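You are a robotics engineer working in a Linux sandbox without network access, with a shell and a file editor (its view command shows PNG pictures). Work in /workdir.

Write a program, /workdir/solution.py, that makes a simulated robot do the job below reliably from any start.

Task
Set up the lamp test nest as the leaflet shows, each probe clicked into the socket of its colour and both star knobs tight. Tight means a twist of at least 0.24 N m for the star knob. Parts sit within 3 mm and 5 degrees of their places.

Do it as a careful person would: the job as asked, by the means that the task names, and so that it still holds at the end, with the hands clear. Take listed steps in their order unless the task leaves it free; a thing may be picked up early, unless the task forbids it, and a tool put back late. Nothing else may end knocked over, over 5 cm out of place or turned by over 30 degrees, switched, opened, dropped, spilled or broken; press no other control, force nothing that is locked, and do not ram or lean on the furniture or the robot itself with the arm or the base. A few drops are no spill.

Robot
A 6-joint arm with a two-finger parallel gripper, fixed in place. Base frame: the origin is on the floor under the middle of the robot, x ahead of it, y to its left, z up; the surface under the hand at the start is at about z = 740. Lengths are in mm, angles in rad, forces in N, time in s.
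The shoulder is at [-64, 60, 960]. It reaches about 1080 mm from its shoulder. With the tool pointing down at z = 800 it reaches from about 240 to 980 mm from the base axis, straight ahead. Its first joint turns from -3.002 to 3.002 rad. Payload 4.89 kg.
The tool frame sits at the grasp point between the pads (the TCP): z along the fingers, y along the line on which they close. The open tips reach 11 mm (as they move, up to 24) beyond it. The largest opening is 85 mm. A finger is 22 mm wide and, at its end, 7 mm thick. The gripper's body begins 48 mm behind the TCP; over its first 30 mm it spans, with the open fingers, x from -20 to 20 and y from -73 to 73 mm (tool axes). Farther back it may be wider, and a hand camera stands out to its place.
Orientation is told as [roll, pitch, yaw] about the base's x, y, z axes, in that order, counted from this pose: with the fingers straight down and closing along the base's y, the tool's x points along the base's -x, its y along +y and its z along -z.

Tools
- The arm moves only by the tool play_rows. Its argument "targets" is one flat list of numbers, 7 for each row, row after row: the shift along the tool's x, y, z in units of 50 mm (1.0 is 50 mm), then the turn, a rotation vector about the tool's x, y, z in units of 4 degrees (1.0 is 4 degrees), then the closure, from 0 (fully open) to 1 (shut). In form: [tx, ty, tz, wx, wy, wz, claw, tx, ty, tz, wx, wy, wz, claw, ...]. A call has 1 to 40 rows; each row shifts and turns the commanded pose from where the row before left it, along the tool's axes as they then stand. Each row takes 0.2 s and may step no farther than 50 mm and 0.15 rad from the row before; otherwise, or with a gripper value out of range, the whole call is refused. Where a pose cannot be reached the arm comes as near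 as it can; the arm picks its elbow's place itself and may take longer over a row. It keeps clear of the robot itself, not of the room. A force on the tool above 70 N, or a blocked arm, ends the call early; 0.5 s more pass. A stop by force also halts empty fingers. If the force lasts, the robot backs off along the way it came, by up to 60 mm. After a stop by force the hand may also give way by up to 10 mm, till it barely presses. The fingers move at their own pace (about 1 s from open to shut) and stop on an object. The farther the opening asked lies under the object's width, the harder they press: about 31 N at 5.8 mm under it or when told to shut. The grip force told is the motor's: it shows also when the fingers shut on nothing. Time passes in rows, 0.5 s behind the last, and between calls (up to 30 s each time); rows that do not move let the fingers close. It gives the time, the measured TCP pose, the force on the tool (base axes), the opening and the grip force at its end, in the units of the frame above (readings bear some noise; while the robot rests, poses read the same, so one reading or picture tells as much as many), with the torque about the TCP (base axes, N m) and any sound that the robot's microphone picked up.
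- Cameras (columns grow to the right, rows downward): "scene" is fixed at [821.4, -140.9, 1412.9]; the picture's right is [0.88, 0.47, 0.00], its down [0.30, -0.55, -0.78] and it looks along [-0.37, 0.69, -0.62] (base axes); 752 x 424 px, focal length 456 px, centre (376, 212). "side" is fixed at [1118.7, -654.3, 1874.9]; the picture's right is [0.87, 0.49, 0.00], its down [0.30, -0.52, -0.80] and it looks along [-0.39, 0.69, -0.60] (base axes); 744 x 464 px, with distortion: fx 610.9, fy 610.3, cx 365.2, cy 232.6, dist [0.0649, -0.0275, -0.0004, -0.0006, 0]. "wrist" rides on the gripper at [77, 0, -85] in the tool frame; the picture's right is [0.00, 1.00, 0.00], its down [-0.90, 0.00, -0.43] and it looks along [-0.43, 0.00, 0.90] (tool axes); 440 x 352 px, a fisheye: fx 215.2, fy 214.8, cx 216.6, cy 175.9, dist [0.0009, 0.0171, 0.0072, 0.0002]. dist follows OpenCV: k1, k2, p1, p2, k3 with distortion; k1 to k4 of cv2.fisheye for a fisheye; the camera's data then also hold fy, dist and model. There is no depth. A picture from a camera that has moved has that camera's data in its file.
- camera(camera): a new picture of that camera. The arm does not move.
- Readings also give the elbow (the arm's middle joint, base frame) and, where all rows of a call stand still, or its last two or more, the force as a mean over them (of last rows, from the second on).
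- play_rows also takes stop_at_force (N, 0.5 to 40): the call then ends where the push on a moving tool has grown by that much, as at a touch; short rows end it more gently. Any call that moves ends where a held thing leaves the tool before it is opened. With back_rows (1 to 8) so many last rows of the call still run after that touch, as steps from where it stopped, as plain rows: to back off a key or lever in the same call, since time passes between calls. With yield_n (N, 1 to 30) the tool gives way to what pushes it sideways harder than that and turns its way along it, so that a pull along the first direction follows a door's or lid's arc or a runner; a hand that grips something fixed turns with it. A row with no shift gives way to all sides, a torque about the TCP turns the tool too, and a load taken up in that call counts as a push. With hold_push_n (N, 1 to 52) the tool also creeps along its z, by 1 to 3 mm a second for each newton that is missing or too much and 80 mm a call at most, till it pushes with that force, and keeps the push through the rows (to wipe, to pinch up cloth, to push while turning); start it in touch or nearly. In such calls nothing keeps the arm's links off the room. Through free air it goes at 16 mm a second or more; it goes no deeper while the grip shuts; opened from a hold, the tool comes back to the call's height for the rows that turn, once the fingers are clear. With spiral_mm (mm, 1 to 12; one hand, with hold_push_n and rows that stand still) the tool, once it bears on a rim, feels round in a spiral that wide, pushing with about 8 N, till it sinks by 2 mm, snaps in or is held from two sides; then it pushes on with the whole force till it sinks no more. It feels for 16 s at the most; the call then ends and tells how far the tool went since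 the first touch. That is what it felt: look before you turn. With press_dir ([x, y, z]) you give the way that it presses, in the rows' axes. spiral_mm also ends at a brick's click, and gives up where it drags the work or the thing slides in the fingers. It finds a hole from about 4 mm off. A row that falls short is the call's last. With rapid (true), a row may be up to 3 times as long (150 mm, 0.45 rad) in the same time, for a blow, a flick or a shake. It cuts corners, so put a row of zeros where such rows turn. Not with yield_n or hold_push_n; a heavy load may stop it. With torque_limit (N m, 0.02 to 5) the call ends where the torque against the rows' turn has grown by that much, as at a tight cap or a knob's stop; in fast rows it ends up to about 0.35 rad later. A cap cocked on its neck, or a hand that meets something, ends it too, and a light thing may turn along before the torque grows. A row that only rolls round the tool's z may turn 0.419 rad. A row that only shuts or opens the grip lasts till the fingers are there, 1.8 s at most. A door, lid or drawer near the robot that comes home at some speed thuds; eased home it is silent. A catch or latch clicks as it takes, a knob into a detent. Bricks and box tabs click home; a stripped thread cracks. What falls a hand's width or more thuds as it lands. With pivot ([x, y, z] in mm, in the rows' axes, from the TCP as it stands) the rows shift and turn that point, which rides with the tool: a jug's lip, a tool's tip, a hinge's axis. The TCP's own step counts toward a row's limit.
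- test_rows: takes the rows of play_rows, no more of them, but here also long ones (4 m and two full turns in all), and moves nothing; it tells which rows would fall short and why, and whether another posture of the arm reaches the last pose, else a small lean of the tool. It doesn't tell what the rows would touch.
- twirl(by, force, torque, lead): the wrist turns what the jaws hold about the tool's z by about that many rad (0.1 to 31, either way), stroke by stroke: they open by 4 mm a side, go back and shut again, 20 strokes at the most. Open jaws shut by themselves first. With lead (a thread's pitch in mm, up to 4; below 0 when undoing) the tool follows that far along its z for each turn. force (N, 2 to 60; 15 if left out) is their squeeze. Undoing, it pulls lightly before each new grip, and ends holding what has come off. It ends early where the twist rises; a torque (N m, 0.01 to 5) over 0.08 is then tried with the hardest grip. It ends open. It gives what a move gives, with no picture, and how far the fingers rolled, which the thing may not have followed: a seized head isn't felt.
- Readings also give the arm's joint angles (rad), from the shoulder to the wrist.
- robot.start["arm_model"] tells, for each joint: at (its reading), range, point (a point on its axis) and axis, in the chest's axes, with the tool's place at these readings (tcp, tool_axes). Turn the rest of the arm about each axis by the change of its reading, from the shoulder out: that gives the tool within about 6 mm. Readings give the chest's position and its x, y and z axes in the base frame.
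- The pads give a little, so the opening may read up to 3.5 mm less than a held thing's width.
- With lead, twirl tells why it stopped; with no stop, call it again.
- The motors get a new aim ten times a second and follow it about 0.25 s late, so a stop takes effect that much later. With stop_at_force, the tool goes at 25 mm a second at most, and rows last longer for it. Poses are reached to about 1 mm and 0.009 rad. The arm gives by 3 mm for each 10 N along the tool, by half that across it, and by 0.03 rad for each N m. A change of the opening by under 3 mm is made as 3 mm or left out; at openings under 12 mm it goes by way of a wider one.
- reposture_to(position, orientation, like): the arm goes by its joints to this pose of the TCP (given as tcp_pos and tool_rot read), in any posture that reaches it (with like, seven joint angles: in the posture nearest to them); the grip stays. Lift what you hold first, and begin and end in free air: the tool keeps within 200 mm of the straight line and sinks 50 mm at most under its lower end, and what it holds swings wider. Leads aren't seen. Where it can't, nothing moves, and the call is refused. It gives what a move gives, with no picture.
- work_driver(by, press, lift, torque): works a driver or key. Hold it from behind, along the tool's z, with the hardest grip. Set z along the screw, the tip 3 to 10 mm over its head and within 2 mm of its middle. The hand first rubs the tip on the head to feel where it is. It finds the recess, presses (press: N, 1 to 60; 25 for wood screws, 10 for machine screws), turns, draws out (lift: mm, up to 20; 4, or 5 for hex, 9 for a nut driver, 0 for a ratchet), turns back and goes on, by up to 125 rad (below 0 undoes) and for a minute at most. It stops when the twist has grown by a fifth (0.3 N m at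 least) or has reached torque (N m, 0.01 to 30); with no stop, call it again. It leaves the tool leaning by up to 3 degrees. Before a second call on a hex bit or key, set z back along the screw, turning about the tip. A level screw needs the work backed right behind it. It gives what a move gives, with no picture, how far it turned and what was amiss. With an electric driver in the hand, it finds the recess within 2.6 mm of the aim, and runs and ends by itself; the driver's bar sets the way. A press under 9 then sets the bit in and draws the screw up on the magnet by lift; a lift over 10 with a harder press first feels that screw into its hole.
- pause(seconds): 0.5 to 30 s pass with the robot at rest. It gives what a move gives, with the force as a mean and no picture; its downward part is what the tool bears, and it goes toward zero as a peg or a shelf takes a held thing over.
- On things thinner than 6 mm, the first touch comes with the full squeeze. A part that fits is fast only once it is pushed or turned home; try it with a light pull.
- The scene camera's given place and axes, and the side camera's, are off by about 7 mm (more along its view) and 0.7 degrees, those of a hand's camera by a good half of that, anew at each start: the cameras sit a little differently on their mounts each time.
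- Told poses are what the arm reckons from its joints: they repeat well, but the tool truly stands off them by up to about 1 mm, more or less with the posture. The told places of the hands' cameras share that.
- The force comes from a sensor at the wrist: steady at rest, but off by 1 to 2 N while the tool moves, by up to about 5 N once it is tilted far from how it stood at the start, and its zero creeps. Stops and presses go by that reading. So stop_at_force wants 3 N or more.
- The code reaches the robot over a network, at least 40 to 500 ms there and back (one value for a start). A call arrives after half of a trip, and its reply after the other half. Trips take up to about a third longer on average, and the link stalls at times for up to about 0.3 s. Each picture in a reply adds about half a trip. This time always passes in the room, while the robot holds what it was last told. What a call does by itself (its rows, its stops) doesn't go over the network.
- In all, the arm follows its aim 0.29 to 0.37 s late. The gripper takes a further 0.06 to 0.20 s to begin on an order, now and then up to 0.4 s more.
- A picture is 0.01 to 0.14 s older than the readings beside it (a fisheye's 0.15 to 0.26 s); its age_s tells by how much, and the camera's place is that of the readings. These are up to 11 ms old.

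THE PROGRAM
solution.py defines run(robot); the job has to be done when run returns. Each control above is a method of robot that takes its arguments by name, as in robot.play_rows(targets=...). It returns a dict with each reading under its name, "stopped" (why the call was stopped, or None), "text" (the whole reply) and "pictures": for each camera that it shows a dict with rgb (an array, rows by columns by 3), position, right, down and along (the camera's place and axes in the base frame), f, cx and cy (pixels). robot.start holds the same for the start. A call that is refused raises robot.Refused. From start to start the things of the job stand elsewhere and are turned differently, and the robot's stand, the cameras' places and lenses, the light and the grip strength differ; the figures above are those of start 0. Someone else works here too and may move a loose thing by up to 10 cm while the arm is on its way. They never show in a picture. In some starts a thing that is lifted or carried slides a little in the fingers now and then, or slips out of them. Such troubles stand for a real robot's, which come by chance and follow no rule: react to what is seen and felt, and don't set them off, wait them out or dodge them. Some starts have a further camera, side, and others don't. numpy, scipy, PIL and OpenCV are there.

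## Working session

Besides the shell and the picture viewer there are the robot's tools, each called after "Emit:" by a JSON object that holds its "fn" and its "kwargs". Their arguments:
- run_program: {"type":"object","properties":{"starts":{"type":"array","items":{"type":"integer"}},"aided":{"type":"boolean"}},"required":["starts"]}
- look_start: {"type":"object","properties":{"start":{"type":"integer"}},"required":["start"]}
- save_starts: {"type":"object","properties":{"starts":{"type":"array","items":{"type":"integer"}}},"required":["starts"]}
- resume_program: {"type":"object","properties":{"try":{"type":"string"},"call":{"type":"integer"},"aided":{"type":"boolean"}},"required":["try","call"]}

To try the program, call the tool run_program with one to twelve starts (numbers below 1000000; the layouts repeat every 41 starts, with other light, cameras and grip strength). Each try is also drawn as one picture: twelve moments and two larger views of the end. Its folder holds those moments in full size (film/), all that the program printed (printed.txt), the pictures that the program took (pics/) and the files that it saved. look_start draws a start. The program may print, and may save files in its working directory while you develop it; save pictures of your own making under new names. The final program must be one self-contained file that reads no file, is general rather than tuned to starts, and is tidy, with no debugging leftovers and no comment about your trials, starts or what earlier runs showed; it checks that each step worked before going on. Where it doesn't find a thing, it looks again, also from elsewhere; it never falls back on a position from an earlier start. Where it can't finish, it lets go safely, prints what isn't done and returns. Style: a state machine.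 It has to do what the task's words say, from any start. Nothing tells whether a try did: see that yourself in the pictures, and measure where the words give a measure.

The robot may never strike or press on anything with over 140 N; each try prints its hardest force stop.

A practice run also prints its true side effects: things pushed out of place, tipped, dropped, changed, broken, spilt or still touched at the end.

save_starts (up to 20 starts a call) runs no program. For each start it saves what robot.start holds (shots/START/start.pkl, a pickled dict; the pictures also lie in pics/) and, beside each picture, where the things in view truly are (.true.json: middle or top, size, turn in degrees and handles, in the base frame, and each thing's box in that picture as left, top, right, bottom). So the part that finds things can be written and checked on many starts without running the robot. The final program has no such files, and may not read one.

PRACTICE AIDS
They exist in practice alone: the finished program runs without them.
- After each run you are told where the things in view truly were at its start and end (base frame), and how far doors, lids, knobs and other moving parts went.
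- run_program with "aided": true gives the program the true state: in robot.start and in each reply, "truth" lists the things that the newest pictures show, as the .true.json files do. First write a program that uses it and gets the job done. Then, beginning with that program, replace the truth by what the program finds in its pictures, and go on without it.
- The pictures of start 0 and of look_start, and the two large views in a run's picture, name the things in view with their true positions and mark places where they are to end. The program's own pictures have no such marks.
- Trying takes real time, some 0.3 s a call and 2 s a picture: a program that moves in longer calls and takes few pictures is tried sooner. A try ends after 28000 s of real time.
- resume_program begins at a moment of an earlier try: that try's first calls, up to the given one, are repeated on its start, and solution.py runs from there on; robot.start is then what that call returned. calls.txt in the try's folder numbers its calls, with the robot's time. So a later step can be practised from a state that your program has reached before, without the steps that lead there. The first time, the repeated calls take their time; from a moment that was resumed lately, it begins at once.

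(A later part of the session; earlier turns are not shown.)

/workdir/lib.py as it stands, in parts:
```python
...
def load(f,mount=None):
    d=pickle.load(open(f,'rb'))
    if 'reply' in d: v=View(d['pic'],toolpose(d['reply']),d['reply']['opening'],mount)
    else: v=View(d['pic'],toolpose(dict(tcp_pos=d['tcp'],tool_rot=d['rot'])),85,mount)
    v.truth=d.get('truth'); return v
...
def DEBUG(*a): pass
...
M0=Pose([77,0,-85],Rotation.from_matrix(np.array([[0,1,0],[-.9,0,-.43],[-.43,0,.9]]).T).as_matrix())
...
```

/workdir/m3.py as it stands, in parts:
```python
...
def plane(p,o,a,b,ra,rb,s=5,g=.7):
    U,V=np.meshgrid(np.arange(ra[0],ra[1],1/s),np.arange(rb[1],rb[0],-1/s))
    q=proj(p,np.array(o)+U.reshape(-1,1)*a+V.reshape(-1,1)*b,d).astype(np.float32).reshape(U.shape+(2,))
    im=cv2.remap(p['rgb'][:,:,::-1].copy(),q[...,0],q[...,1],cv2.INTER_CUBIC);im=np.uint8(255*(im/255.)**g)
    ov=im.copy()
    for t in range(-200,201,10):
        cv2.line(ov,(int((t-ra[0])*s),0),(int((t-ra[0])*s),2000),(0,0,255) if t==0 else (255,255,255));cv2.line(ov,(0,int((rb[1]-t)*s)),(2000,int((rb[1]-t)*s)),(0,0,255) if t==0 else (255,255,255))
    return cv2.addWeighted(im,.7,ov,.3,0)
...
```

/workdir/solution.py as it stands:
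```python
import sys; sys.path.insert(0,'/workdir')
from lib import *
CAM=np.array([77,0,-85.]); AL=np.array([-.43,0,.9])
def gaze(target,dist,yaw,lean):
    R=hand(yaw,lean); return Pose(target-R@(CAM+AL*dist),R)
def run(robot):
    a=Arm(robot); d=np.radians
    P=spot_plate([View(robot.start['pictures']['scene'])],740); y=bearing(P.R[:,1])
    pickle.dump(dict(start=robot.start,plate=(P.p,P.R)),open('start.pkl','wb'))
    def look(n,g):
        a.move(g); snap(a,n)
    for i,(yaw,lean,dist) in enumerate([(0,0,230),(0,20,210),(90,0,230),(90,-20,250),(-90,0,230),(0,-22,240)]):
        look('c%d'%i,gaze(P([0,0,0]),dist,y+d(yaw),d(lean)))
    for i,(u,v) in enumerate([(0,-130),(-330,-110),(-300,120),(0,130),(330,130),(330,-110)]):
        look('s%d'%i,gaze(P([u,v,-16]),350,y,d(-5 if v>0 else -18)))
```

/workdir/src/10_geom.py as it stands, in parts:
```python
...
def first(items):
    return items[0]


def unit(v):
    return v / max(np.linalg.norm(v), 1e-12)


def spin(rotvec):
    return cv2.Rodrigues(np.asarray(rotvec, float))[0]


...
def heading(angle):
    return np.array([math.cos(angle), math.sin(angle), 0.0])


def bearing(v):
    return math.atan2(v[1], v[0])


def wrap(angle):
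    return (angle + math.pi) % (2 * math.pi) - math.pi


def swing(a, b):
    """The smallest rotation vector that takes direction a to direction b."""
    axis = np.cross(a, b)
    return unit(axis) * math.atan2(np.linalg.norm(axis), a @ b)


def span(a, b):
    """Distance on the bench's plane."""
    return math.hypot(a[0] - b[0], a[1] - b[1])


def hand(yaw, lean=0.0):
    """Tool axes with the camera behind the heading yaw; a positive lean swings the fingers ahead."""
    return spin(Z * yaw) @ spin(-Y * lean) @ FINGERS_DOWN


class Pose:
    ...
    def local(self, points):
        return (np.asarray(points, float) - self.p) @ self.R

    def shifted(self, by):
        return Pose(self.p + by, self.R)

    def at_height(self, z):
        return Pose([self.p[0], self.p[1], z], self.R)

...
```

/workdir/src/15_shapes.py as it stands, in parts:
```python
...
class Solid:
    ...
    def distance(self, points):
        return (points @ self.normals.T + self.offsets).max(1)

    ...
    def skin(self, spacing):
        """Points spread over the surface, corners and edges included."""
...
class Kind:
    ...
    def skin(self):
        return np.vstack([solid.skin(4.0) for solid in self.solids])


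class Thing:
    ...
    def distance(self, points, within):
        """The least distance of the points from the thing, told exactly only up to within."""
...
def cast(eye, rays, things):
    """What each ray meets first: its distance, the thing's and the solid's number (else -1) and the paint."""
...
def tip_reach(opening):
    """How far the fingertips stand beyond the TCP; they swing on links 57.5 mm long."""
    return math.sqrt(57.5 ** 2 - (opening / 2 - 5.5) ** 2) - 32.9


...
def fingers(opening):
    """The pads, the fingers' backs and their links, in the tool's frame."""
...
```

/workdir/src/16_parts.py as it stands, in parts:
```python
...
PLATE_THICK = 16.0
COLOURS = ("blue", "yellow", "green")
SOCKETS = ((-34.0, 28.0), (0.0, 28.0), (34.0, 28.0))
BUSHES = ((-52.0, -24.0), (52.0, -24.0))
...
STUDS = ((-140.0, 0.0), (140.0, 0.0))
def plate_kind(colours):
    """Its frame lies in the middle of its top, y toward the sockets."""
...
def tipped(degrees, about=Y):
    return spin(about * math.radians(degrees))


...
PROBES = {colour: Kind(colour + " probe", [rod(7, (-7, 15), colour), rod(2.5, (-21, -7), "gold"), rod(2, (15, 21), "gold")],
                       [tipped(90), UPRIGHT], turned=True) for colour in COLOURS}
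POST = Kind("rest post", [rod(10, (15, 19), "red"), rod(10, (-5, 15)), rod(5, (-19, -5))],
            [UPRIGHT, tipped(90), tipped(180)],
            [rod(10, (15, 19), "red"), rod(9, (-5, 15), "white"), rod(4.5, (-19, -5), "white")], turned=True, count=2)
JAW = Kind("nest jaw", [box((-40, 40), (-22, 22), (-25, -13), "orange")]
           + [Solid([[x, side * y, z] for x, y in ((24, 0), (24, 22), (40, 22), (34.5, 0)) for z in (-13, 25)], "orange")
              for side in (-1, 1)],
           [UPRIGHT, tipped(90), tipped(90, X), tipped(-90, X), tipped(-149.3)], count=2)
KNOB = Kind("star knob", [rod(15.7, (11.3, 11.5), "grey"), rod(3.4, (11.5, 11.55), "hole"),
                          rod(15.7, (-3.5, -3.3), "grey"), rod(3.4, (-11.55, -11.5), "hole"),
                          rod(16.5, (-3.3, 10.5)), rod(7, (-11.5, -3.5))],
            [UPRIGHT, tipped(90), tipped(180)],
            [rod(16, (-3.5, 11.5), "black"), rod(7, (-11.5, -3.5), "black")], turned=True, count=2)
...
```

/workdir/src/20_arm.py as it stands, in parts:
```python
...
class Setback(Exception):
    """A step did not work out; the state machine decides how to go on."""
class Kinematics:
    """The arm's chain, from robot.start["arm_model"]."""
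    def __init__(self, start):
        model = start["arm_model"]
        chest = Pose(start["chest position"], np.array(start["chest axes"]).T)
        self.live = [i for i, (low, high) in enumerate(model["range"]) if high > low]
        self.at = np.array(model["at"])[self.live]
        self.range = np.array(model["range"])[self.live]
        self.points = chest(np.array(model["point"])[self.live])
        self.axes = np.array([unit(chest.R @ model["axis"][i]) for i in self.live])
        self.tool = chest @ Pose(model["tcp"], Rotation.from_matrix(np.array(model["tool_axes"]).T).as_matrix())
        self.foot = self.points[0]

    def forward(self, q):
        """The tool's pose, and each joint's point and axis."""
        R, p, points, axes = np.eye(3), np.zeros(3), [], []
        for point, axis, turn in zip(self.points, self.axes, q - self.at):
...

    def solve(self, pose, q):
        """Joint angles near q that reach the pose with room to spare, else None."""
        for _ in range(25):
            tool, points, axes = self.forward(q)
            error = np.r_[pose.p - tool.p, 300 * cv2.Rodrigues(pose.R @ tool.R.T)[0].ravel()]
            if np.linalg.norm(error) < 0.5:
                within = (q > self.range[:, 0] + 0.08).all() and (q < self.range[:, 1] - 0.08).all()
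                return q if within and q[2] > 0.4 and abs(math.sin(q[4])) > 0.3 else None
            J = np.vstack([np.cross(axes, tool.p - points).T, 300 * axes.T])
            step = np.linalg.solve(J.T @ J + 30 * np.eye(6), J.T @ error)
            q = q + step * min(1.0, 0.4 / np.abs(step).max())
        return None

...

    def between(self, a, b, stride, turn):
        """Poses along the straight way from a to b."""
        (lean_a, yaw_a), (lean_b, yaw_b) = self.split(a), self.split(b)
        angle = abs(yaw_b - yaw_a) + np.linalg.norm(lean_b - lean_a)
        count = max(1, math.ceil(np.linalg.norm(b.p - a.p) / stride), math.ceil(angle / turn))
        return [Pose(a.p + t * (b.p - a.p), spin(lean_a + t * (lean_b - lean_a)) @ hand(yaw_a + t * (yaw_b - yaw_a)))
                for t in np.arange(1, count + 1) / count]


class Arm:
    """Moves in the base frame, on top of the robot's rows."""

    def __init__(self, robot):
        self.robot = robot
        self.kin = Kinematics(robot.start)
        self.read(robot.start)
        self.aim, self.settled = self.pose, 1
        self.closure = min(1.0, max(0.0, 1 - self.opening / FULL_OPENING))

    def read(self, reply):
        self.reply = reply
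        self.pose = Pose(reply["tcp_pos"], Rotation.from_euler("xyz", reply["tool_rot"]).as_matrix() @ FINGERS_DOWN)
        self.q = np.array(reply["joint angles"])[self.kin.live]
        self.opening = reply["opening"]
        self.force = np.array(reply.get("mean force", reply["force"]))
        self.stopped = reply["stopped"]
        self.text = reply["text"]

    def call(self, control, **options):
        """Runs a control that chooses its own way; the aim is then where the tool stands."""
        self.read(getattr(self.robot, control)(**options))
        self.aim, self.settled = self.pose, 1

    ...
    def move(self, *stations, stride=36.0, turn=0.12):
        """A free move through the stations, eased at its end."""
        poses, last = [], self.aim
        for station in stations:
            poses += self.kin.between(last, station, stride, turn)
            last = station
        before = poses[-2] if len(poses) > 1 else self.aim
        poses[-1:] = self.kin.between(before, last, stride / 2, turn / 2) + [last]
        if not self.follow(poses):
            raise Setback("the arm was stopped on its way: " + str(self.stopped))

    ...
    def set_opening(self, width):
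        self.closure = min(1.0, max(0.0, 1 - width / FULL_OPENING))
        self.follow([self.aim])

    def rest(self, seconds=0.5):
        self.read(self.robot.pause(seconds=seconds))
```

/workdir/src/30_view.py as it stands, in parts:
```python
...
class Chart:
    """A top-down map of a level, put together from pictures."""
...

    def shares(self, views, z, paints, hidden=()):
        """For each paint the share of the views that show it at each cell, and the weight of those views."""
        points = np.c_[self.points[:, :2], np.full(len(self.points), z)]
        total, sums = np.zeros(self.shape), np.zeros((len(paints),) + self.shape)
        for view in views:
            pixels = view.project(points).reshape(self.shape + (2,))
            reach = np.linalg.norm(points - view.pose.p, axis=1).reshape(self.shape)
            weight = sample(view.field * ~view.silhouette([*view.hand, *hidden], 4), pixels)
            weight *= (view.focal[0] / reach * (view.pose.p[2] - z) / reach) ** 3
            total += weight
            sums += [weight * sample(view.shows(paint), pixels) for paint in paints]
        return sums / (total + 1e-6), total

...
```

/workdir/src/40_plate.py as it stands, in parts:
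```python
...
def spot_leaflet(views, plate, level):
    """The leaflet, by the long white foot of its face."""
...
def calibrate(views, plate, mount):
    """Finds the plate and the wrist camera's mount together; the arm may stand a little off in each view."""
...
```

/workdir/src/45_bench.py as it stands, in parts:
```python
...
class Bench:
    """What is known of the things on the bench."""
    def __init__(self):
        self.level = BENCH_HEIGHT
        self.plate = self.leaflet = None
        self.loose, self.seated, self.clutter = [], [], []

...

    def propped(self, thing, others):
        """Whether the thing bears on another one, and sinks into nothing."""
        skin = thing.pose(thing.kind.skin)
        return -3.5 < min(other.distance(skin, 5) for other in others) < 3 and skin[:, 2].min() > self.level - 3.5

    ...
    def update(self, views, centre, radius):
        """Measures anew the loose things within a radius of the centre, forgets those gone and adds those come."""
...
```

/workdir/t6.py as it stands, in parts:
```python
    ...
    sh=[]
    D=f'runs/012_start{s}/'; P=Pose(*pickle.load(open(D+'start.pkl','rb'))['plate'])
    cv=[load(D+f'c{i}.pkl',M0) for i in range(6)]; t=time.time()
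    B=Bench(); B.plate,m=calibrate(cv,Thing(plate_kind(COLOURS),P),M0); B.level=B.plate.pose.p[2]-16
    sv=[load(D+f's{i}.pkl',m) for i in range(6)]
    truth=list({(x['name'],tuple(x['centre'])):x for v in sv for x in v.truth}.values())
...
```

```bash
cd /workdir; wc -l src/*.py; cat src/16_parts.py; sed -n '/^class Bench/,$p' src/45_bench.py | sed -n '/def spots/,$p'; cat runs/010_start41/solution.py; python3 -c "
import pickle,numpy as np
np.set_printoptions(suppress=True,precision=3)
s=pickle.load(open('shots/0/start.pkl','rb'))
for k,v in s['arm_model'].items(): print(k,np.array(v).tolist())
"
```

```text
   15 src/00_head.py
   76 src/10_geom.py
  116 src/15_shapes.py
   46 src/16_parts.py
  138 src/20_arm.py
  164 src/30_view.py
   89 src/35_fit.py
   50 src/40_plate.py
  163 src/45_bench.py
  857 total
# ---------------------------------------------------------------- the kit

PLATE_THICK = 16.0
COLOURS = ("blue", "yellow", "green")
SOCKETS = ((-34.0, 28.0), (0.0, 28.0), (34.0, 28.0))
BUSHES = ((-52.0, -24.0), (52.0, -24.0))
DOWELS = ((-112.0, 0.0), (112.0, 0.0))
STUDS = ((-140.0, 0.0), (140.0, 0.0))


def plate_kind(colours):
    """Its frame lies in the middle of its top, y toward the sockets."""
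    return Kind("plate", [box((-171.7, 171.7), (-61.45, 61.45), (-0.2, 0), "white"),
                          box((-171.5, 171.5), (-61.25, 61.25), (-PLATE_THICK, -0.2))]
                + [rod(7.8, (0, 15), colour, at) for colour, at in zip(colours, SOCKETS)]
                + [rod(10, (0, 15), at=at) for at in BUSHES]
                + [rod(2.5, (0, 11), at=at) for at in DOWELS] + [rod(3.5, (0, 24), at=at) for at in STUDS])


def rack_kind(name, half, radius, sleeves):
    return Kind(name, [box((-20, 20), (-half, half), (0, 10), "black")]
                + [rod(radius, (10, 25), "black", (0, y)) for y in sleeves])


def tipped(degrees, about=Y):
    return spin(about * math.radians(degrees))


LEAFLET = Kind("leaflet", [Solid([[x, y, z] for x in (-210, 210) for y, z in ((0, 0), (135, 265), (135.5, 265))], "white"),
                           Solid([[x, y, z] for x in (-209, 209) for y, z in ((1, 0), (136, 264), (193, 0))])])
RACKS = [rack_kind("probe rack", 70, 6.5, (-48, 0, 48)), rack_kind("post rack", 50, 9, (-28, 28))]
PROBES = {colour: Kind(colour + " probe", [rod(7, (-7, 15), colour), rod(2.5, (-21, -7), "gold"), rod(2, (15, 21), "gold")],
                       [tipped(90), UPRIGHT], turned=True) for colour in COLOURS}
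POST = Kind("rest post", [rod(10, (15, 19), "red"), rod(10, (-5, 15)), rod(5, (-19, -5))],
            [UPRIGHT, tipped(90), tipped(180)],
            [rod(10, (15, 19), "red"), rod(9, (-5, 15), "white"), rod(4.5, (-19, -5), "white")], turned=True, count=2)
JAW = Kind("nest jaw", [box((-40, 40), (-22, 22), (-25, -13), "orange")]
           + [Solid([[x, side * y, z] for x, y in ((24, 0), (24, 22), (40, 22), (34.5, 0)) for z in (-13, 25)], "orange")
              for side in (-1, 1)],
           [UPRIGHT, tipped(90), tipped(90, X), tipped(-90, X), tipped(-149.3)], count=2)
KNOB = Kind("star knob", [rod(15.7, (11.3, 11.5), "grey"), rod(3.4, (11.5, 11.55), "hole"),
                          rod(15.7, (-3.5, -3.3), "grey"), rod(3.4, (-11.55, -11.5), "hole"),
                          rod(16.5, (-3.3, 10.5)), rod(7, (-11.5, -3.5))],
            [UPRIGHT, tipped(90), tipped(180)],
            [rod(16, (-3.5, 11.5), "black"), rod(7, (-11.5, -3.5), "black")], turned=True, count=2)
LOOSE_KINDS = [*RACKS, JAW, KNOB, POST, *PROBES.values()]
    def spots(self, kind, views, centre, radius):
        """Places where a view shows a patch of the kind's paint that no known thing accounts for."""
        paint, found = kind.lying[0].paint, []
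        size = np.ptp(kind.solids[0].corners, axis=0).max()
        for view in views:
            known = view.silhouette(self.things(), 2, [paint, "grey"]) | view.silhouette([*view.hand, self.leaflet], 3)
            mask = (view.shows(paint) * ~known).astype(np.uint8)
            if paint == "black":
                mask = cv2.morphologyEx(mask, cv2.MORPH_OPEN, np.ones((7, 7)))
            _, _, boxes, middles = cv2.connectedComponentsWithStats(mask)
            for (left, top, width, height, area), middle in zip(boxes[1:], middles[1:]):
                if area < 10:
                    continue
                place = view.on_level(middle, self.level + min(size, 30) * 0.6)[0]
                around = view.shows("mat")[max(top - 12, 0):top + height + 12, max(left - 12, 0):left + width + 12]
                on_bench = around.mean() > 0.15 or self.plate.distance(place[None], 20) < 20
                steep = -unit(place - view.pose.p)[2]
                plausible = 0.1 * size ** 2 < area / view.scale(place) ** 2 < 4 * size ** 2 + 12000 * (paint == "black")
                if plausible and on_bench and steep > 0.55 and span(place, centre) < radius:
                    found.append((view.scale(place) * steep, place))
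        places = []
        for _, place in sorted(found, key=first, reverse=True):
            if all(span(place, other) > 0.9 * kind.radius for other in places):
                places.append(place)
        return places

    def update(self, views, centre, radius):
        """Measures anew the loose things within a radius of the centre, forgets those gone and adds those come."""
        for kind in LOOSE_KINDS:
            fresh = []
            for thing in [thing for thing in self.loose if thing.kind is kind and span(thing.pose.p, centre) < radius]:
                result = self.recognise(kind, thing.pose.p, views, self.things(thing))
                if result and result[0] > SURE - 0.15:
                    thing.pose = result[1].pose
                    fresh.append(thing)
                elif result:
                    self.loose.remove(thing)
            while len(fresh) + sum(thing.kind is kind for thing in self.seated) < kind.count:
                results = [self.recognise(kind, place, views, self.things()) for place in self.spots(kind, views, centre, radius)]
                share, thing = max(filter(None, results), key=first, default=(0.0, None))
                if share < SURE:
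                    break
                stale = [other for other in self.loose if other.kind is kind and other not in fresh]
                if sum(other.kind is kind for other in self.things()) >= kind.count:
                    self.loose.remove(min(stale, key=lambda other: span(other.pose.p, thing.pose.p)))
                self.loose.append(thing)
                fresh.append(thing)
                DEBUG("found", kind.name, share)
import sys; sys.path.insert(0,'/workdir')
from lib import *
def run(robot):
    a=Arm(robot); d=np.radians
    PL=Pose([496.1,566.0,756],spin(Z*d(-45)))
    def over(p,R,z=880): a.move(a.aim.at_height(max(z,a.aim.p[2])),Pose([p[0],p[1],z],R))
    # probe: vertical pick, stage
    R=hand(d(125)); P=np.array([582,621,747.])-3*heading(d(125))
    a.set_opening(30); over(P,R); a.move(Pose(P+Z*35,R)); a.feel(Pose(P+Z*19.5,R),4); rep(a,'at'); a.set_opening(0); rep(a,'grip')
    a.move(a.aim.at_height(850)); snap(a,'p_held')
    S=np.array([370,430,747.]); R=hand(d(-45))
    over(S,R,850); a.move(Pose(S+Z*30,R)); a.feel(Pose(S+Z*15,R),3); rep(a,'laid'); a.set_opening(30); a.move(a.aim.at_height(850))
    al=d(55); R=hand(d(135),al)
    R=hand(d(-45+180),-al)
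    g=Pose(S-R[:,2]*14+Z*0,R); g.p[2]=740+24.5*np.cos(al)+11*np.sin(al)+1.2
    g.p[:2]=(S-heading(d(-45))*11)[:2]
    a.move(g.shifted(Z*80)); a.move(g.shifted(Z*25)); snap(a,'p_pre'); rep(a,'pre'); print(a.q)
    a.feel(g,4); rep(a,'at'); a.set_opening(0); rep(a,'grip'); snap(a,'p_grip')
    tip=a.pose.local(S+heading(d(-45))*24); ax=heading(d(-45))@a.pose.R; print(tip,ax)
    a.move(a.aim.at_height(860)); snap(a,'p_up')
    R=hand(d(45),d(35)); T=PL([34,28,15]); g=Pose(T-R@tip,R); print(R@ax)
    a.move(g.at_height(860)); a.move(g.shifted(Z*6)); snap(a,'p_hover'); snap(a,'p_sc','scene'); rep(a,'hover'); print(g.p)
    a.feel(g.shifted(-Z*16),5,2); rep(a,'in'); snap(a,'p_in')
    a.press(-Z,10,1,spiral_mm=3); rep(a,'spiral'); print(a.text)
    a.press(-Z,20,1); rep(a,'20')
    a.press(-Z,30,1); rep(a,'30')
    a.set_opening(30); rep(a,'open'); a.move(a.aim.shifted(-a.aim.R[:,2]*50)); snap(a,'p_done')
    # post
    R=hand(d(45)); P=np.array([526,677,740.])
    over(P,R); a.set_opening(40); a.move(Pose(P+Z*70,R)); a.feel(Pose(P+Z*42,R),4); a.set_opening(0); rep(a,'grip'); tip=a.pose.local(P)
    a.move(a.aim.at_height(860)); snap(a,'s_held'); g=Pose(PL([52,-24,15])-R@tip,R)
    a.move(g.at_height(860),g.shifted(Z*6)); snap(a,'s_hover'); print(g.p); a.feel(g.shifted(-Z*16),5,2); rep(a,'in')
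    a.press(-Z,10,1,spiral_mm=3); rep(a,'spiral'); a.press(-Z,20,1); rep(a,'20')
    a.set_opening(40); a.move(a.aim.at_height(880)); snap(a,'s_done')
    # jaw
    J=Pose([734,274,740],spin(Z*d(-139))); G=Pose([22,0,22+4],hand(0)); g=J@G
    G=Pose([22,0,22+4],hand(d(180))); g=J@G
    a.set_opening(66); over(g.p,g.R); a.move(g.shifted(Z*55)); a.feel(g,4); a.set_opening(0); rep(a,'grip'); G=J.inv()@a.pose
    a.move(a.aim.at_height(860)); snap(a,'j_held'); g=PL@Pose([120,0,0],spin(Z*np.pi))@G
    a.move(g.at_height(860),g.shifted(Z*30)); snap(a,'j_hover'); print(g.p); a.feel(g.shifted(-Z*3),5,2); rep(a,'in')
    a.press(-Z,10,1,spiral_mm=3); rep(a,'spiral')
    a.set_opening(60); a.move(a.aim.at_height(880)); snap(a,'j_done')
    # knob
    P=np.array([397,347,740.]); R=hand(d(45))
    over(P,R); a.set_opening(54); a.move(Pose(P+Z*60,R)); a.feel(Pose(P+Z*33,R),4); a.set_opening(0); rep(a,'grip'); tip=a.pose.local(P)
    a.move(a.aim.at_height(860)); snap(a,'k_held'); R=hand(d(-45)); g=Pose(PL([140,0,12])-R@tip,R)
    R=hand(d(135)); g=Pose(PL([140,0,12])-R@tip,R)
    a.move(g.at_height(860),g.shifted(Z*20)); snap(a,'k_hover'); print(g.p); a.feel(g.shifted(-Z*3),5,2); rep(a,'in')
    a.press(-Z,6,1,spiral_mm=3); rep(a,'spiral')
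    for i in range(4):
        a.call('twirl',by=25.,torque=.35,lead=1.25); rep(a,'twirl'); snap(a,'k_%d'%i)
        if 'twist' in a.text: break
    a.move(a.aim.at_height(880)); snap(a,'k_done')
at [1.12242, -0.08343, 0.0, 1.99543, 1.91358, 1.57184, 1.12521]
range [[-2.96706, 2.96706], [-1.65806, 1.95477], [0.0, 0.0], [0.03491, 2.86234], [-1.15192, 4.76475], [-2.96706, 2.96706], [-3.05433, 3.05433]]
point [[60.0, 0.0, 0.0], [-64.4, 59.8, 0.0], [-64.4, 59.8, 0.0], [38.3, -28.9, 423.5], [198.5, 304.0, 292.4], [84.0, 359.1, 292.4], [127.5, 449.3, 192.5]]
axis [[0.0, 0.0, 1.0], [-0.9012, 0.4334, 0.0], [0.0, 0.0, 0.0], [-0.9012, 0.4334, 0.0], [0.9012, -0.4334, 0.0], [-0.4334, -0.9012, -0.0017], [0.0017, 0.001, -1.0]]
slides [False, False, False, False, False, False, False]
tcp [127.8, 449.4, 50.5]
tool_axes [[-1.0, 0.0027, -0.0017], [0.0027, 1.0, 0.001], [0.0017, 0.001, -1.0]]
```

```bash
cd /workdir; cut -c1-330 runs/010_start41/printed.txt | grep -v '^joint\|^elbow\|^chest\|^time\|^tcp\|^tool\|^force\|^moment\|^opening\|^grasp' | head -50
```

```text
at 10.0 [583.7, 618.9, 766.0] [0.004, -0.002, 2.18] F [0.0, -0.2, 0.4] M [0.05, 0.0, 0.03] o 30.5 0.1  {}
grip 11.5 [583.5, 618.6, 765.8] [-0.004, 0.005, 2.18] F [0.1, 0.1, 0.8] M [0.02, 0.02, 0.0] o 14.0 35.7  {}
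laid 23.0 [370.3, 429.4, 765.7] [0.004, 0.003, -0.784] F [0.2, 0.0, 0.2] M [0.03, -0.01, 0.01] o 14.0 35.7 stopped in row 3: the force on the tool changed by as much as was asked; the commanded pose now lies on the row's line, as far along as the tool got {}
pre 35.9 [362.2, 437.4, 789.0] [-0.004, 0.96, 2.351] F [2.2, -1.2, 3.2] M [0.44, 0.56, -0.06] o 30.5 0.0  {}
[ 1.072  0.688  1.85   2.155  2.473 -1.094]
at 37.8 [362.1, 437.5, 764.1] [0.0, 0.958, 2.353] F [2.9, -1.1, 3.2] M [0.43, 0.61, -0.13] o 30.5 0.1  {}
grip 39.1 [362.1, 437.5, 764.0] [0.0, 0.958, 2.354] F [2.6, -1.4, 3.3] M [0.46, 0.59, -0.09] o 14.0 36.1  {}
[ 6.15978145 -0.35940651 38.31815826] [ 0.57515584 -0.00219449  0.81804092]
[ 1.86255945e-04 -2.91721936e-03 -9.99995728e-01]
hover 48.4 [528.1, 549.2, 811.9] [0.0, -0.613, 0.783] F [-0.8, 0.1, 1.2] M [-0.07, 0.0, -0.01] o 14.0 36.0  {}
[527.71332883 550.03834528 805.92150316]
in 50.5 [527.3, 549.7, 804.0] [0.004, -0.609, 0.784] F [-3.7, 0.8, 0.9] M [-0.06, 0.05, -0.02] o 14.0 35.5 stopped in row 6: the force on the tool changed by as much as was asked; the commanded pose now lies on the row's line, as far along as the tool got {}
spiral 58.2 [525.9, 549.9, 795.9] [-0.037, -0.646, 0.806] F [-0.1, -0.5, 1.5] M [-0.11, -0.02, -0.09] o 14.0 35.9 stopped in row 5: it sank and bears again, or is held from two sides; the commanded pose is now the measured one {'the tool went since the first touch': '[-1.5, 0.4, -5.4]'}
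mean force: [-3.47, -0.46, 8.49]
the tool went since the first touch: [-1.5, 0.4, -5.4]
stopped in row 5: it sank and bears again, or is held from two sides; the commanded pose is now the measured one
20 60.0 [526.0, 549.7, 795.0] [-0.038, -0.661, 0.807] F [-3.2, -4.5, 20.0] M [0.03, -0.1, -0.08] o 14.0 36.2  {}
30 61.7 [526.3, 549.6, 789.7] [-0.037, -0.674, 0.806] F [-2.3, -3.3, 27.3] M [0.2, -0.28, -0.1] o 14.0 35.9  {'heard': 'snap'}
open 63.9 [526.3, 549.6, 789.7] [-0.037, -0.676, 0.806] F [-1.0, 0.1, 1.7] M [-0.07, 0.0, -0.06] o 30.5 0.1  {}
grip 74.4 [526.1, 677.4, 781.9] [-0.002, 0.0, 0.787] F [0.1, 0.2, 0.5] M [-0.02, 0.05, 0.01] o 19.9 36.2  {}
[516.05888629 512.60046813 812.90033933]
in 80.9 [515.5, 512.1, 810.8] [-0.002, 0.0, 0.787] F [-1.0, -0.2, 0.4] M [-0.02, -0.03, 0.01] o 19.9 36.0 stopped in row 7: the force on the tool changed by as much as was asked; the commanded pose now lies on the row's line, as far along as the tool got {}
spiral 83.6 [515.0, 512.1, 798.7] [-0.002, 0.002, 0.787] F [0.4, 0.4, 2.0] M [-0.05, 0.06, 0.01] o 19.9 35.9 stopped in row 5: it sank and bears again, or is held from two sides; the commanded pose is now the measured one {'the tool went since the first touch': '[-0.2, 0.0, -11.9]'}
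20 85.4 [515.0, 512.1, 798.7] [-0.002, -0.002, 0.787] F [-4.1, -2.9, 18.0] M [-0.07, -0.03, 0.02] o 19.9 35.6  {}
grip 101.2 [717.9, 259.7, 766.1] [0.0, -0.003, 0.719] F [0.4, 0.3, 0.4] M [-0.03, 0.06, 0.01] o 44.0 35.3  {}
[565.5645686  496.21044989 782.1       ]
in 111.7 [565.2, 496.1, 782.1] [0.0, -0.002, -0.783] F [-0.1, 0.3, 0.3] M [-0.02, -0.03, 0.02] o 44.0 35.1 stopped in row 17: the force on the tool changed by as much as was asked; the commanded pose now lies on the row's line, as far along as the tool got {}
spiral 116.7 [564.0, 495.7, 782.5] [0.011, -0.005, -0.778] F [1.1, 0.5, 0.2] M [-0.01, 0.07, 0.04] o 44.0 35.5 stopped in row 5: it sank and bears again, or is held from two sides; the commanded pose is now the measured one {'the tool went since the first touch': '[-1.2, -0.3, 0.3]'}
grip 130.4 [396.4, 347.3, 773.7] [-0.003, 0.003, 0.784] F [0.3, 0.3, 0.8] M [-0.02, 0.06, 0.03] o 33.9 35.5  {}
[594.938765   466.4046328  801.70096593]
in 139.3 [594.2, 466.3, 809.2] [-0.002, 0.004, 2.353] F [0.7, 0.0, 0.8] M [-0.05, 0.12, 0.01] o 33.9 35.8 stopped in row 10: the force on the tool changed by as much as was asked; the commanded pose now lies on the row's line, as far along as the tool got {}
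spiral 156.6 [594.4, 466.4, 807.5] [0.002, 0.0, 2.342] F [-4.4, -3.7, 6.0] M [0.0, -0.09, -0.03] o 33.9 35.5  {'the tool went since the first touch': '[0.1, 0.0, -1.7]'}
twirl 225.9 [594.2, 466.8, 804.6] [0.007, -0.004, -2.014] F [0.3, 0.6, 0.4] M [-0.08, 0.04, 0.01] o 50.4 0.0  {'fingers rolled': '20.071', 'strokes': '7'}
twirl 293.9 [594.3, 466.8, 801.6] [-0.002, -0.002, -2.187] F [0.4, 0.4, 0.5] M [-0.04, 0.04, 0.01] o 50.4 0.1  {'fingers rolled': '15.882', 'strokes': '6'}
twirl 320.3 [594.5, 466.5, 801.7] [-0.003, 0.012, -0.082] F [0.4, 0.9, 0.6] M [-0.11, 0.02, 0.01] o 50.1 0.0 the twist at the wrist rose to the torque asked for {'fingers rolled': '1.798', 'strokes': '3'}
```

```bash
cd /workdir; cat >> src/16_parts.py <<'E'

# across: the line on which the fingers close; bite: how far the fingertips pass the centre;
# contacts: where the pads can touch, a point to the millimetre, halfway between them.
Grip = collections.namedtuple("Grip", "across width centre bite contacts cost")


def line(start, end):
    return np.linspace(start, end, round(np.linalg.norm(np.subtract(end, start))) + 1)


GRIPS = {
    **dict.fromkeys(PROBES.values(), [Grip(Y, 14, (0, 0, 4), 12, line((0, 0, -7), (0, 0, 15)), 0),
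                                      Grip(Z, 42, (0, 0, 0), 6, np.zeros((10, 3)), 2.5)]),
    POST: [Grip(Y, 20, (0, 0, 7), 9, line((0, 0, -5), (0, 0, 19)), 0), Grip(Z, 38, (0, 0, 0), 8, np.zeros((10, 3)), 2.5)],
    JAW: [Grip(Y, 44, (24, 0, -8), 13, np.vstack([line((14, 0, -19), (29, 0, -19)), line((29, 0, -19), (29, 0, 5))]), 0),
          Grip(Y, 44, (32, 0, 12), 12, line((32, 0, 0), (32, 0, 25)), 0.6),
          Grip(X, 14.5, (31, 0, 12), 12, line((31, 0, 0), (31, 0, 25)), 1.2)],
    KNOB: [Grip(Y, 33.5, (0, 0, 4), 6, np.repeat(line((0, 0, -3), (0, 0, 11)), 2, axis=0), 0)],
}

# pose: where the part ends, in the plate's frame; lead_in: how far above that it first meets the plate's fittings;
# caught: at most this far above it the part has found its way; lean: the most that the hand may lean there.
Seat = collections.namedtuple("Seat", "kind pose lead_in caught lean")


def leaflet_steps(colours):
    """The seats to fill, step by step."""
    probes = [Seat(PROBES[colour], Pose([*at, 22]), 14, 8, 50) for colour, at in zip(colours, SOCKETS)]
    return [[probes[1], probes[0], probes[2]],
            [Seat(POST, Pose([*at, 20]), 14, 6, 50) for at in BUSHES],
            [Seat(JAW, Pose([-120, 0, 25]), 24, 5, 36), Seat(JAW, Pose([120, 0, 25], tipped(180, Z)), 24, 5, 36)],
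            [Seat(KNOB, Pose([*at, 23.5]), 12, 10, 3) for at in STUDS]]
E
python3 - <<'E'
s=open('src/20_arm.py').read()
s=s.replace('''        self.foot = self.points[0]
''','''        self.foot = self.points[0]
        self.wrist = (self.tool.p - self.points[4]) @ self.tool.R[:, 2]
        self.offset = (self.tool.p - self.wrist * self.tool.R[:, 2] - self.foot) @ self.axes[1]
        self.start_ahead, self.start_yaw = self.ahead(self.tool), self.split(self.tool)[1]
''')
a=s.index("    def solve("); b=s.index("    def between(")
s=s[:a]+'''    def solve(self, pose, q=None):
        """Joint angles that reach the pose with room to spare, near q or the start's posture; else None."""
        if q is None:
            q = self.at.copy()
            q[0] += self.ahead(pose) - self.start_ahead
            q[5] += self.ahead(pose) - self.start_ahead - self.split(pose)[1] + self.start_yaw
        for _ in range(16):
            tool, points, axes = self.forward(q)
            error = np.r_[pose.p - tool.p, 300 * cv2.Rodrigues(pose.R @ tool.R.T)[0].ravel()]
            if np.linalg.norm(error) < 0.5:
                within = (q > self.range[:, 0] + 0.06).all() and (q < self.range[:, 1] - 0.06).all()
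                return q if within and q[2] > 0.35 and math.sin(q[4]) > 0.3 else None
            J = np.vstack([np.cross(axes, tool.p - points).T, 300 * axes.T])
            step = np.linalg.solve(J.T @ J + 30 * np.eye(6), J.T @ error)
            q = q + step * min(1.0, 0.4 / np.abs(step).max())
        return None

    def links(self, q):
        """Points along the middle of the forearm and the wrist."""
        tool, points, _ = self.forward(q)
        joints = [points[2], points[3], points[4], tool.p - self.wrist * tool.R[:, 2]]
        return np.vstack([np.linspace(a, b, 8) for a, b in zip(joints, joints[1:])])

    def ahead(self, pose):
        """The bearing of the arm's plane."""
        out = pose.p - self.wrist * pose.R[:, 2] - self.foot
        return bearing(out) - math.asin(np.clip(self.offset / math.hypot(*out[:2]), -1, 1))

    def split(self, pose):
        """The tool's lean (a rotation vector) and its yaw, counted so that the wrist stays in its range."""
        lean, ahead = swing(-Z, pose.R[:, 2]), self.ahead(pose)
        return lean, ahead + wrap(bearing(-(spin(-lean) @ pose.R)[:, 0]) - ahead)

'''+s[b:]
s=s.replace('''        self.kin = Kinematics(robot.start)
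''','''        self.kin = Kinematics(robot.start)
        self.heard = ""
''').replace('''        self.force = np.array(reply.get("mean force", reply["force"]))
        self.stopped = reply["stopped"]
        self.text = reply["text"]
''','''        self.stopped = reply["stopped"] or ""
        self.heard += " " + str(reply.get("heard", ""))
        DEBUG("reply", reply)
''').replace('''    def rest(self, seconds=0.5):
        self.read(self.robot.pause(seconds=seconds))
''','''    def twirl(self, by, torque, lead):
        """Screws on what the fingers hold; true once the twist has risen to the torque. The fingers end open."""
        self.call("twirl", by=by, torque=torque, lead=lead)
        self.closure = closure_for(self.opening)
        return "rose to the torque" in self.stopped
''').replace("min(1.0, max(0.0, 1 - self.opening / FULL_OPENING))","closure_for(self.opening)").replace("min(1.0, max(0.0, 1 - width / FULL_OPENING))","closure_for(width)").replace('''class Arm:''','''def closure_for(width):
    return float(np.clip(1 - width / FULL_OPENING, 0, 1))


class Arm:''').replace("+ str(self.stopped))","+ self.stopped)")
open('src/20_arm.py','w').write(s)

s=open('src/45_bench.py').read()
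s=s.replace("self.loose, self.seated, self.clutter = [], [], []","self.loose, self.seated = [], []\n        self.chart = self.room = self.mat = None")
s=s.replace('''    def propped(''','''    def map_room(self, views):
        """Charts where the mat lies, and how far each place is from anything unknown."""
        self.chart = Chart(self.plate.pose, (-800, 800), (-600, 600), 5.0)
        (mat,), weight = self.chart.shares(views, self.level, ["mat"], self.things())
        unknown = cv2.morphologyEx(((mat < 0.2) & (weight > 1e-3)).astype(np.uint8), cv2.MORPH_OPEN, np.ones((8, 8)))
        self.room = cv2.distanceTransform(1 - unknown, cv2.DIST_L2, 5) * self.chart.cell
        self.mat = (mat > 0.8) & (weight > 1e-2)

    def propped(''')
open('src/45_bench.py','w').write(s)
s=open('src/30_view.py').read()
s=s.replace('''    def shares(self''','''    def cells(self, points):
        """The rows and columns that points lie over."""
        cells = np.round((self.frame.local(points)[:, :2] - self.corner) / self.cell).astype(int)
        return tuple(cells[:, ::-1].clip(0, np.array(self.shape) - 1).T)

    def shares(self''')
open('src/30_view.py','w').write(s)
E
cat > src/50_plan.py <<'E'
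# ---------------------------------------------------------------- planning

CRUISE = 130.0
ABOVE_ALL = 310.0
ROOMY = 4.0
GAZE = np.array([-0.26, 0.0, 0.966])

# pose: the tool's; part: the part's; opening: the fingers' on the way to or from the part.
Grasp = collections.namedtuple("Grasp", "cost pose part opening grip")


@functools.lru_cache(maxsize=None)
def hand_skin(opening):
    """Points on the fingers' ends, and on the rest of the hand."""
    solids = fingers(opening).solids
    return (np.vstack([solid.skin(3.5) for solid in solids[:4]]),
            np.vstack([solid.skin(8) for solid in solids[4:]] + wrist_skin()))


@functools.lru_cache(maxsize=None)
def wrist_skin():
    return [solid.skin(13) for solid in WRIST]


def lean_of(R):
    """How far the fingers point from straight down, in degrees."""
    return math.degrees(math.acos(np.clip(-R[2, 2], -1, 1)))


def lowest_pad(pose, *openings):
    return min(pose(solid.corners)[:, 2].min() for opening in openings for solid in fingers(round(opening)).solids[:2])


def approaches(thing, grip):
    """Tool axes that could take the thing by that grip, each with its cost."""
    axis = thing.pose.R[:, 2]
    if not thing.kind.turned or grip.across[2]:
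        lines = [(0, thing.pose.R @ grip.across)]
    elif abs(axis[2]) > 0.9:
        lines = [(0, unit(np.cross(axis, heading(yaw)))) for yaw in np.radians(np.arange(0, 180, 15))]
    else:
        lines = [(abs(roll) / 10, spin(axis * math.radians(roll)) @ unit(np.cross(axis, Z))) for roll in (0, -7, 7, -15, 15)]
    for cost, closing in lines:
        if abs(closing[2]) < 0.6:
            for lean in (0, -12, 12, -24, 24, -35, 35, -45, 45, -55, 55):
                along = spin(closing * math.radians(lean)) @ unit(closing * closing[2] - Z)
                for y in (closing, -closing):
                    yield cost + abs(lean) / 50, np.array([np.cross(y, along), y, along]).T


def facing(thing, R):
    """The thing's pose; a turned part's is rolled about its axis till its y lies along the tool's y or x."""
    if not thing.kind.turned:
        return thing.pose
    axis = thing.pose.R[:, 2]
    side = R[:, 1] if abs(R[:, 1] @ axis) < 0.7 else R[:, 0]
    x = unit(np.cross(side, axis))
    return Pose(thing.pose.p, np.array([x, np.cross(axis, x), axis]).T)


class Planner:
    """Chooses grasps, places and ways that the arm reaches and that touch nothing else."""

    def __init__(self, kin, bench):
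        self.kin, self.bench = kin, bench

    def clearance(self, pose, opening, things, load=None):
        """The room round the hand and its load, told up to ROOMY; all but the fingers' ends count as stouter."""
        bench, least = self.bench, ROOMY
        tips, rest = (pose(points) for points in hand_skin(round(opening)))
        if tips[:, 2].min() < bench.level + 0.2:
            return -ROOMY
        for points, stout in [(tips, 0), (rest, 4)] + ([(pose(load), 2)] if load is not None else []):
            low, high = points.min(0), points.max(0)
            for thing in things:
                extra = stout + 5 * (thing is bench.leaflet)
                if np.linalg.norm(thing.pose.p - thing.pose.p.clip(low, high)) < thing.kind.radius + least + extra:
                    least = thing.distance(points, least + extra) - extra
            if bench.room is not None and low[2] < bench.level + 90:
                least = min(least, bench.room[bench.chart.cells(points[points[:, 2] < bench.level + 90])].min() - 5)
        return min(least, rest[:, 2].min() - bench.level - 3)

    def posture(self, pose, q=None):
        """Joint angles for the pose, if the arm's links are then clear of the bench and the leaflet."""
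        q = self.kin.solve(pose, q)
        if q is None:
            return None
        links, leaflet = self.kin.links(q), self.bench.leaflet
        clear = links[:, 2].min() > self.bench.level + 120 and (not leaflet or leaflet.distance(links, 71) > 70)
        return q if clear else None

    def overhead(self, pose):
        height = self.bench.level + (CRUISE if self.bench.leaflet else ABOVE_ALL)
        return pose.at_height(max(pose.p[2], height))

    def reaches(self, pose):
        q = self.posture(pose)
        return q is not None and self.posture(self.overhead(pose), q) is not None

    def route(self, start, q, goal, opening, load=None):
        """Stations from start to goal: straight up, across by a free way, straight down."""
        up, over = self.overhead(start), self.overhead(goal)
        hub = self.bench.plate.pose([0, -170, 0]) if self.bench.plate else self.kin.tool.p

        def toward_hub(pose, share):
            return pose.shifted((hub - pose.p) * [share, share, 0])

        def high(pose):
            return toward_hub(pose, 0.5).at_height(self.bench.level + ABOVE_ALL + 40)

        for vias in ([], [toward_hub(up, 0.5)], [toward_hub(over, 0.5)], [toward_hub(up, 0.5), toward_hub(over, 0.5)],
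                     [toward_hub(up, 1), toward_hub(over, 1)], [high(up), high(over)]):
            if self.passes([up, *vias, over], q, opening, load):
                return [up, *vias, over, goal]
        raise Setback("no free way was found")

    def passes(self, stations, q, opening, load):
        for a, b in zip(stations, stations[1:]):
            for pose in self.kin.between(a, b, 30, 0.2):
                q = self.posture(pose, q)
                if q is None or self.clearance(pose, opening, self.bench.things(), load) < 0:
                    return False
        return True

    def gaze(self, mount, target, distance, yaw, lean):
        R = hand(yaw, math.radians(lean))
        return Pose(target - R @ (mount.p + GAZE * distance), R)

    def sees_from(self, pose, mount, target):
        """Whether the hand can stand there and has a free line of sight to the target."""
        eye, things = pose(mount.p), self.bench.things()
        depth = cast(eye, unit(target - eye)[None], things).depth[0]
        return depth > np.linalg.norm(target - eye) - 70 and self.reaches(pose) and self.clearance(pose, 85, things) >= ROOMY

    def vantage(self, mount, target, distance, yaw, sideways=(0,)):
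        """Poses side by side that look steeply down on the target, turned as little as may be from the yaw."""
        options = [(abs(turn) / 90 + abs(lean + 10) / 12, turn, lean)
                   for turn in range(-150, 181, 30) for lean in (-10, -25, 5, 20, 35)]
        for _, turn, lean in sorted(options):
            middle = self.gaze(mount, target, distance, yaw + math.radians(turn), lean)
            poses = [middle.shifted(middle.R[:, 1] * side) for side in sideways]
            if all(self.sees_from(pose, mount, target) for pose in poses):
                return poses
        return []

    def grasps(self, thing):
        """Every grasp that would hold the thing, whatever stands round it, the best first."""
        found = []
        floor = max(self.bench.level, thing.pose(thing.kind.corners)[:, 2].min() - 0.5)
        lying = thing.kind.turned and abs(thing.pose.R[2, 2]) <= 0.9
        for grip in GRIPS[thing.kind]:
            tip = tip_reach(grip.width)
            for cost, R in approaches(thing, grip):
                part = facing(thing, R)
                centre, contacts = part(grip.centre), part(grip.contacts)
                for shift in (range(-12, 13, 3) if lying and not grip.across[2] else (0,)):
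                    deep = Pose(centre + part.R[:, 2] * shift - R[:, 2] * (tip - grip.bite), R)
                    lift = max(0, floor + 1.2 - lowest_pad(deep, grip.width, grip.width + 9))
                    for more in (0, 2.5):
                        pose = deep.shifted(Z * (lift + more))
                        x, _, z = pose.local(contacts).T
                        held = (np.abs(x) < 10) & (z < tip - 2) & (z > tip - 37)
                        if held.sum() >= 6:
                            off_centre = np.linalg.norm(contacts[held].mean(0) - centre)
                            weak = 6 / held.sum() + off_centre / 10 + more / 5 + abs(shift) / 30
                            found.append(Grasp(grip.cost + cost + weak, pose, part, None, grip))
        return sorted(found, key=first)

    def with_room(self, grasp, kind, others, least):
        """The grasp with the opening that leaves most room, dearer if that is little; None if it can't be made."""
        room = self.clearance(grasp.pose, grasp.grip.width, others)
        if room < least or not self.reaches(grasp.pose):
            return None
        options = []
        for gap in (7, 4.5, 2.5):
            opening, things = grasp.grip.width + 2 * gap, [*others, Thing(kind, grasp.part)]
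            options.append((min(room, *(self.clearance(grasp.pose.shifted(Z * up), opening, things) for up in (0, 14))), gap))
            if options[-1][0] >= room:
                break
        room, gap = max(options)
        cost = grasp.cost + 3 * (1 - room / ROOMY) ** 2
        return grasp._replace(cost=cost, opening=grasp.grip.width + 2 * gap) if room >= least else None

    def best_put(self, grasp, kind, places, most_lean, others):
        """The best of some (cost, place) for the part that the grasp holds."""
        tool, best = grasp.part.inv() @ grasp.pose, None
        puts = []
        for cost, place in places:
            lift = self.bench.level + 0.8 - lowest_pad(place @ tool, grasp.grip.width, grasp.grip.width + 9)
            place = place.shifted(Z * max(lift, 0))
            pose = place @ tool
            if lean_of(pose.R) < most_lean and abs(pose.R[2, 1]) < 0.3 and lift < 4:
                roll = abs(self.kin.split(pose)[1] - self.kin.ahead(pose))
                puts.append(Grasp(cost + (lean_of(pose.R) / 40) ** 2 + (roll / 4) ** 2, pose, place, None, grasp.grip))
        for put in sorted(puts, key=first):
            if best and put.cost > best.cost - 0.2:
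                break
            put = self.with_room(put, kind, others, 0.3)
            if put and (not best or put.cost < best.cost):
                best = put
        return best

    def best_pair(self, thing, put_for, fits, least):
        """The cheapest grasp of the thing that fits and that put_for finds a put for, as (grasp, put)."""
        others, best, lowest, tries = self.bench.things(thing), None, math.inf, 0
        for grasp in filter(fits, self.grasps(thing)):
            if grasp.cost > lowest - 0.2 or tries > 12:
                break
            grasp = self.with_room(grasp, thing.kind, others, least)
            if grasp and grasp.cost < lowest:
                tries += 1
                put = put_for(grasp)
                if put and grasp.cost + put.cost / 2 < lowest:
                    best, lowest = (grasp, put), grasp.cost + put.cost / 2
        return best

    def to_seat(self, thing, seat, least):
        """A grasp and a put that take the thing straight to its seat."""
        home, others = self.bench.plate.pose @ seat.pose, self.bench.things(thing)
        rolls = np.radians(np.arange(0, 360, 15)) if thing.kind.turned else [0]
        places = [(0, home @ Pose(np.zeros(3), spin(Z * roll))) for roll in rolls]

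        def fits(grasp):
            return lean_of(grasp.part.R.T @ grasp.pose.R) < seat.lean and not grasp.grip.across[2]

        return self.best_pair(thing, lambda grasp: self.best_put(grasp, thing.kind, places, seat.lean + 1, others), fits, least)

    def free_spots(self, but):
        """Places on the mat that are well within reach and far from everything, the best first."""
        bench = self.bench
        spots = bench.plate.pose([[u, v, -PLATE_THICK] for u in range(-360, 361, 40) for v in range(-380, 200, 40)])
        cells, rated = bench.chart.cells(spots), []
        for spot, room, mat in zip(spots, bench.room[cells], bench.mat[cells]):
            room = min(room, *(thing.distance(spot[None] + 8 * Z, 110) for thing in bench.things(but)))
            if mat and room > 55:
                cost = (110 - room) / 20 + abs(span(spot, self.kin.foot) - 560) / 100 + span(spot, bench.plate.pose.p) / 500
                rated.append((cost, spot))
        return [spot for _, spot in sorted(rated, key=first)]

    def put_aside(self, grasp, kind, rest, spots, others):
        """A put that lays the grasp's part on a free spot, so turned that it is easy to take up again."""
        places = []
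        for order, spot in enumerate(spots):
            for yaw in np.radians(np.arange(0, 360, 30)):
                for roll in ((0, math.pi) if kind.turned else (0,)):
                    R = spin(Z * yaw) @ rest.R @ spin(Z * roll)
                    outward = heading(bearing(spot - self.kin.foot) - 0.6)
                    awkward = np.linalg.norm(R[:2, 2]) * (1 - R[:, 2] @ outward)
                    places.append((0.3 * order + awkward, Pose(spot + rest.p, R)))
        return self.best_put(grasp, kind, places, 57, others)

    def aside(self, thing, least):
        """A grasp and a put that take the thing to a free spot, as near to upright as one move allows."""
        kind, others, spots = thing.kind, self.bench.things(thing), self.free_spots(thing)[:3]
        for rest in resting_order(kind):
            def fits(grasp):
                tools = [rest.R @ spin(Z * roll) @ grasp.part.R.T @ grasp.pose.R for roll in (0, math.pi * kind.turned)]
                return any(lean_of(R) < 56 and abs(R[2, 1]) < 0.3 for R in tools)

            pair = self.best_pair(thing, lambda grasp: self.put_aside(grasp, kind, rest, spots, others), fits, least)
            if pair:
                return pair
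        return None


def resting_order(kind):
    """The rests in which a part may be laid aside, the best first: a probe or a post is laid, as it would topple."""
    if kind in (JAW, KNOB):
        return kind.rests[:2]
    return [kind.rests[1], kind.rests[0]] if kind is POST else kind.rests[:1]
E
cat > t9.py <<'E'
from lib import *
import lib,time,sys,os
def world(s):
    D=f'runs/012_start{s}/'; st=pickle.load(open(D+'start.pkl','rb')); P=Pose(*st['plate'])
    cv=[load(D+f'c{i}.pkl',M0) for i in range(6)]
    B=Bench(); B.plate,m=calibrate(cv,Thing(plate_kind(COLOURS),P),M0); B.level=B.plate.pose.p[2]-16
    sv=[load(D+f's{i}.pkl',m) for i in range(6)]
    B.leaflet=spot_leaflet(sv,B.plate,B.level); B.update(sv+cv,B.plate.pose.p,750); B.map_room(sv+cv)
    return B,Kinematics(st['start']),m
def desc(g,k): return 'c%.1f lean%.0f o%.0f w%.0f'%(g.cost,lean_of(g.pose.R),g.opening,g.grip.width)
for s in map(int,sys.argv[1:]):
    B,kin,m=world(s); pl=Planner(kin,B); print('start',s)
    for step in leaflet_steps(COLOURS):
        for seat in step:
            th=[t for t in B.loose if t.kind is seat.kind][0]
            for k in range(3):
                t=time.time(); van=pl.vantage(m,th.pose.p,190,.8,(-45,45)); pair=pl.to_seat(th,seat,.7); how='seat'
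                if not pair: pair=pl.aside(th,.7); how='aside'
                try: r=pair and len(pl.route(van[1],kin.solve(van[1]),pair[0].pose,85))*10+len(pl.route(pair[0].pose,kin.solve(pair[0].pose),pair[1].pose,20))
                except Exception as e: r=repr(e)
                print('  ',th.kind.name,how,pair and desc(pair[0],kin)+' -> '+desc(pair[1],kin),'van',van and round(lean_of(van[0].R)),'route',r,'%.1fs'%(time.time()-t))
                if not pair or how=='seat': break
                th.pose=pair[1].part
            B.loose.remove(th); th.pose=B.plate.pose@seat.pose; B.seated.append(th)
E
python3 t9.py 7 19
```

```text
start 7
   yellow probe aside c1.2 lean24 o28 w14 -> c0.4 lean24 o28 w14 van 10 route 33 0.7s
   yellow probe seat c2.3 lean55 o28 w14 -> c1.4 lean35 o28 w14 van 10 route 33 1.4s
   blue probe aside c0.7 lean12 o28 w14 -> c0.6 lean12 o28 w14 van 10 route 33 0.5s
   blue probe seat c2.1 lean55 o28 w14 -> c1.4 lean35 o28 w14 van 10 route 33 1.2s
   green probe seat c2.2 lean45 o28 w14 -> c2.1 lean45 o19 w14 van 10 route 33 1.1s
   rest post seat c0.8 lean12 o34 w20 -> c1.0 lean12 o34 w20 van 10 route 33 2.2s
   rest post seat c2.3 lean45 o34 w20 -> c1.3 lean45 o34 w20 van 10 route 33 1.7s
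   nest jaw seat c1.0 lean0 o58 w44 -> c0.1 lean0 o58 w44 van 10 route 33 0.3s
   nest jaw seat c2.7 lean24 o28 w14 -> c0.4 lean24 o28 w14 van 25 route 33 0.5s
   star knob seat c0.4 lean0 o48 w34 -> c0.0 lean0 o48 w34 van 10 route 33 0.1s
   star knob seat c0.4 lean0 o48 w34 -> c0.0 lean0 o48 w34 van 10 route 33 0.1s
start 19
   yellow probe aside c0.7 lean12 o23 w14 -> c0.1 lean12 o28 w14 van 10 route 33 0.5s
   yellow probe seat c2.1 lean55 o28 w14 -> c1.4 lean35 o28 w14 van 10 route 33 0.7s
   blue probe seat c4.2 lean45 o19 w14 -> c1.3 lean45 o28 w14 van 10 route 33 0.5s
   green probe aside c2.1 lean0 o28 w14 -> c0.4 lean0 o28 w14 van 10 route 33 0.7s
   green probe seat c2.1 lean55 o28 w14 -> c1.4 lean35 o23 w14 van 10 route 33 0.9s
   rest post seat c0.6 lean0 o34 w20 -> c0.2 lean0 o34 w20 van 10 route 33 0.1s
   rest post seat c0.6 lean0 o34 w20 -> c0.2 lean0 o34 w20 van 10 route 33 0.1s
   nest jaw seat c1.0 lean0 o58 w44 -> c0.1 lean0 o58 w44 van 10 route 33 0.2s
   nest jaw seat c1.0 lean0 o58 w44 -> c0.2 lean0 o58 w44 van 10 route 33 0.3s
   star knob seat c0.4 lean0 o48 w34 -> c0.0 lean0 o48 w34 van 10 route 33 0.1s
   star knob seat c0.4 lean0 o48 w34 -> c0.0 lean0 o48 w34 van 10 route 33 0.1s
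```

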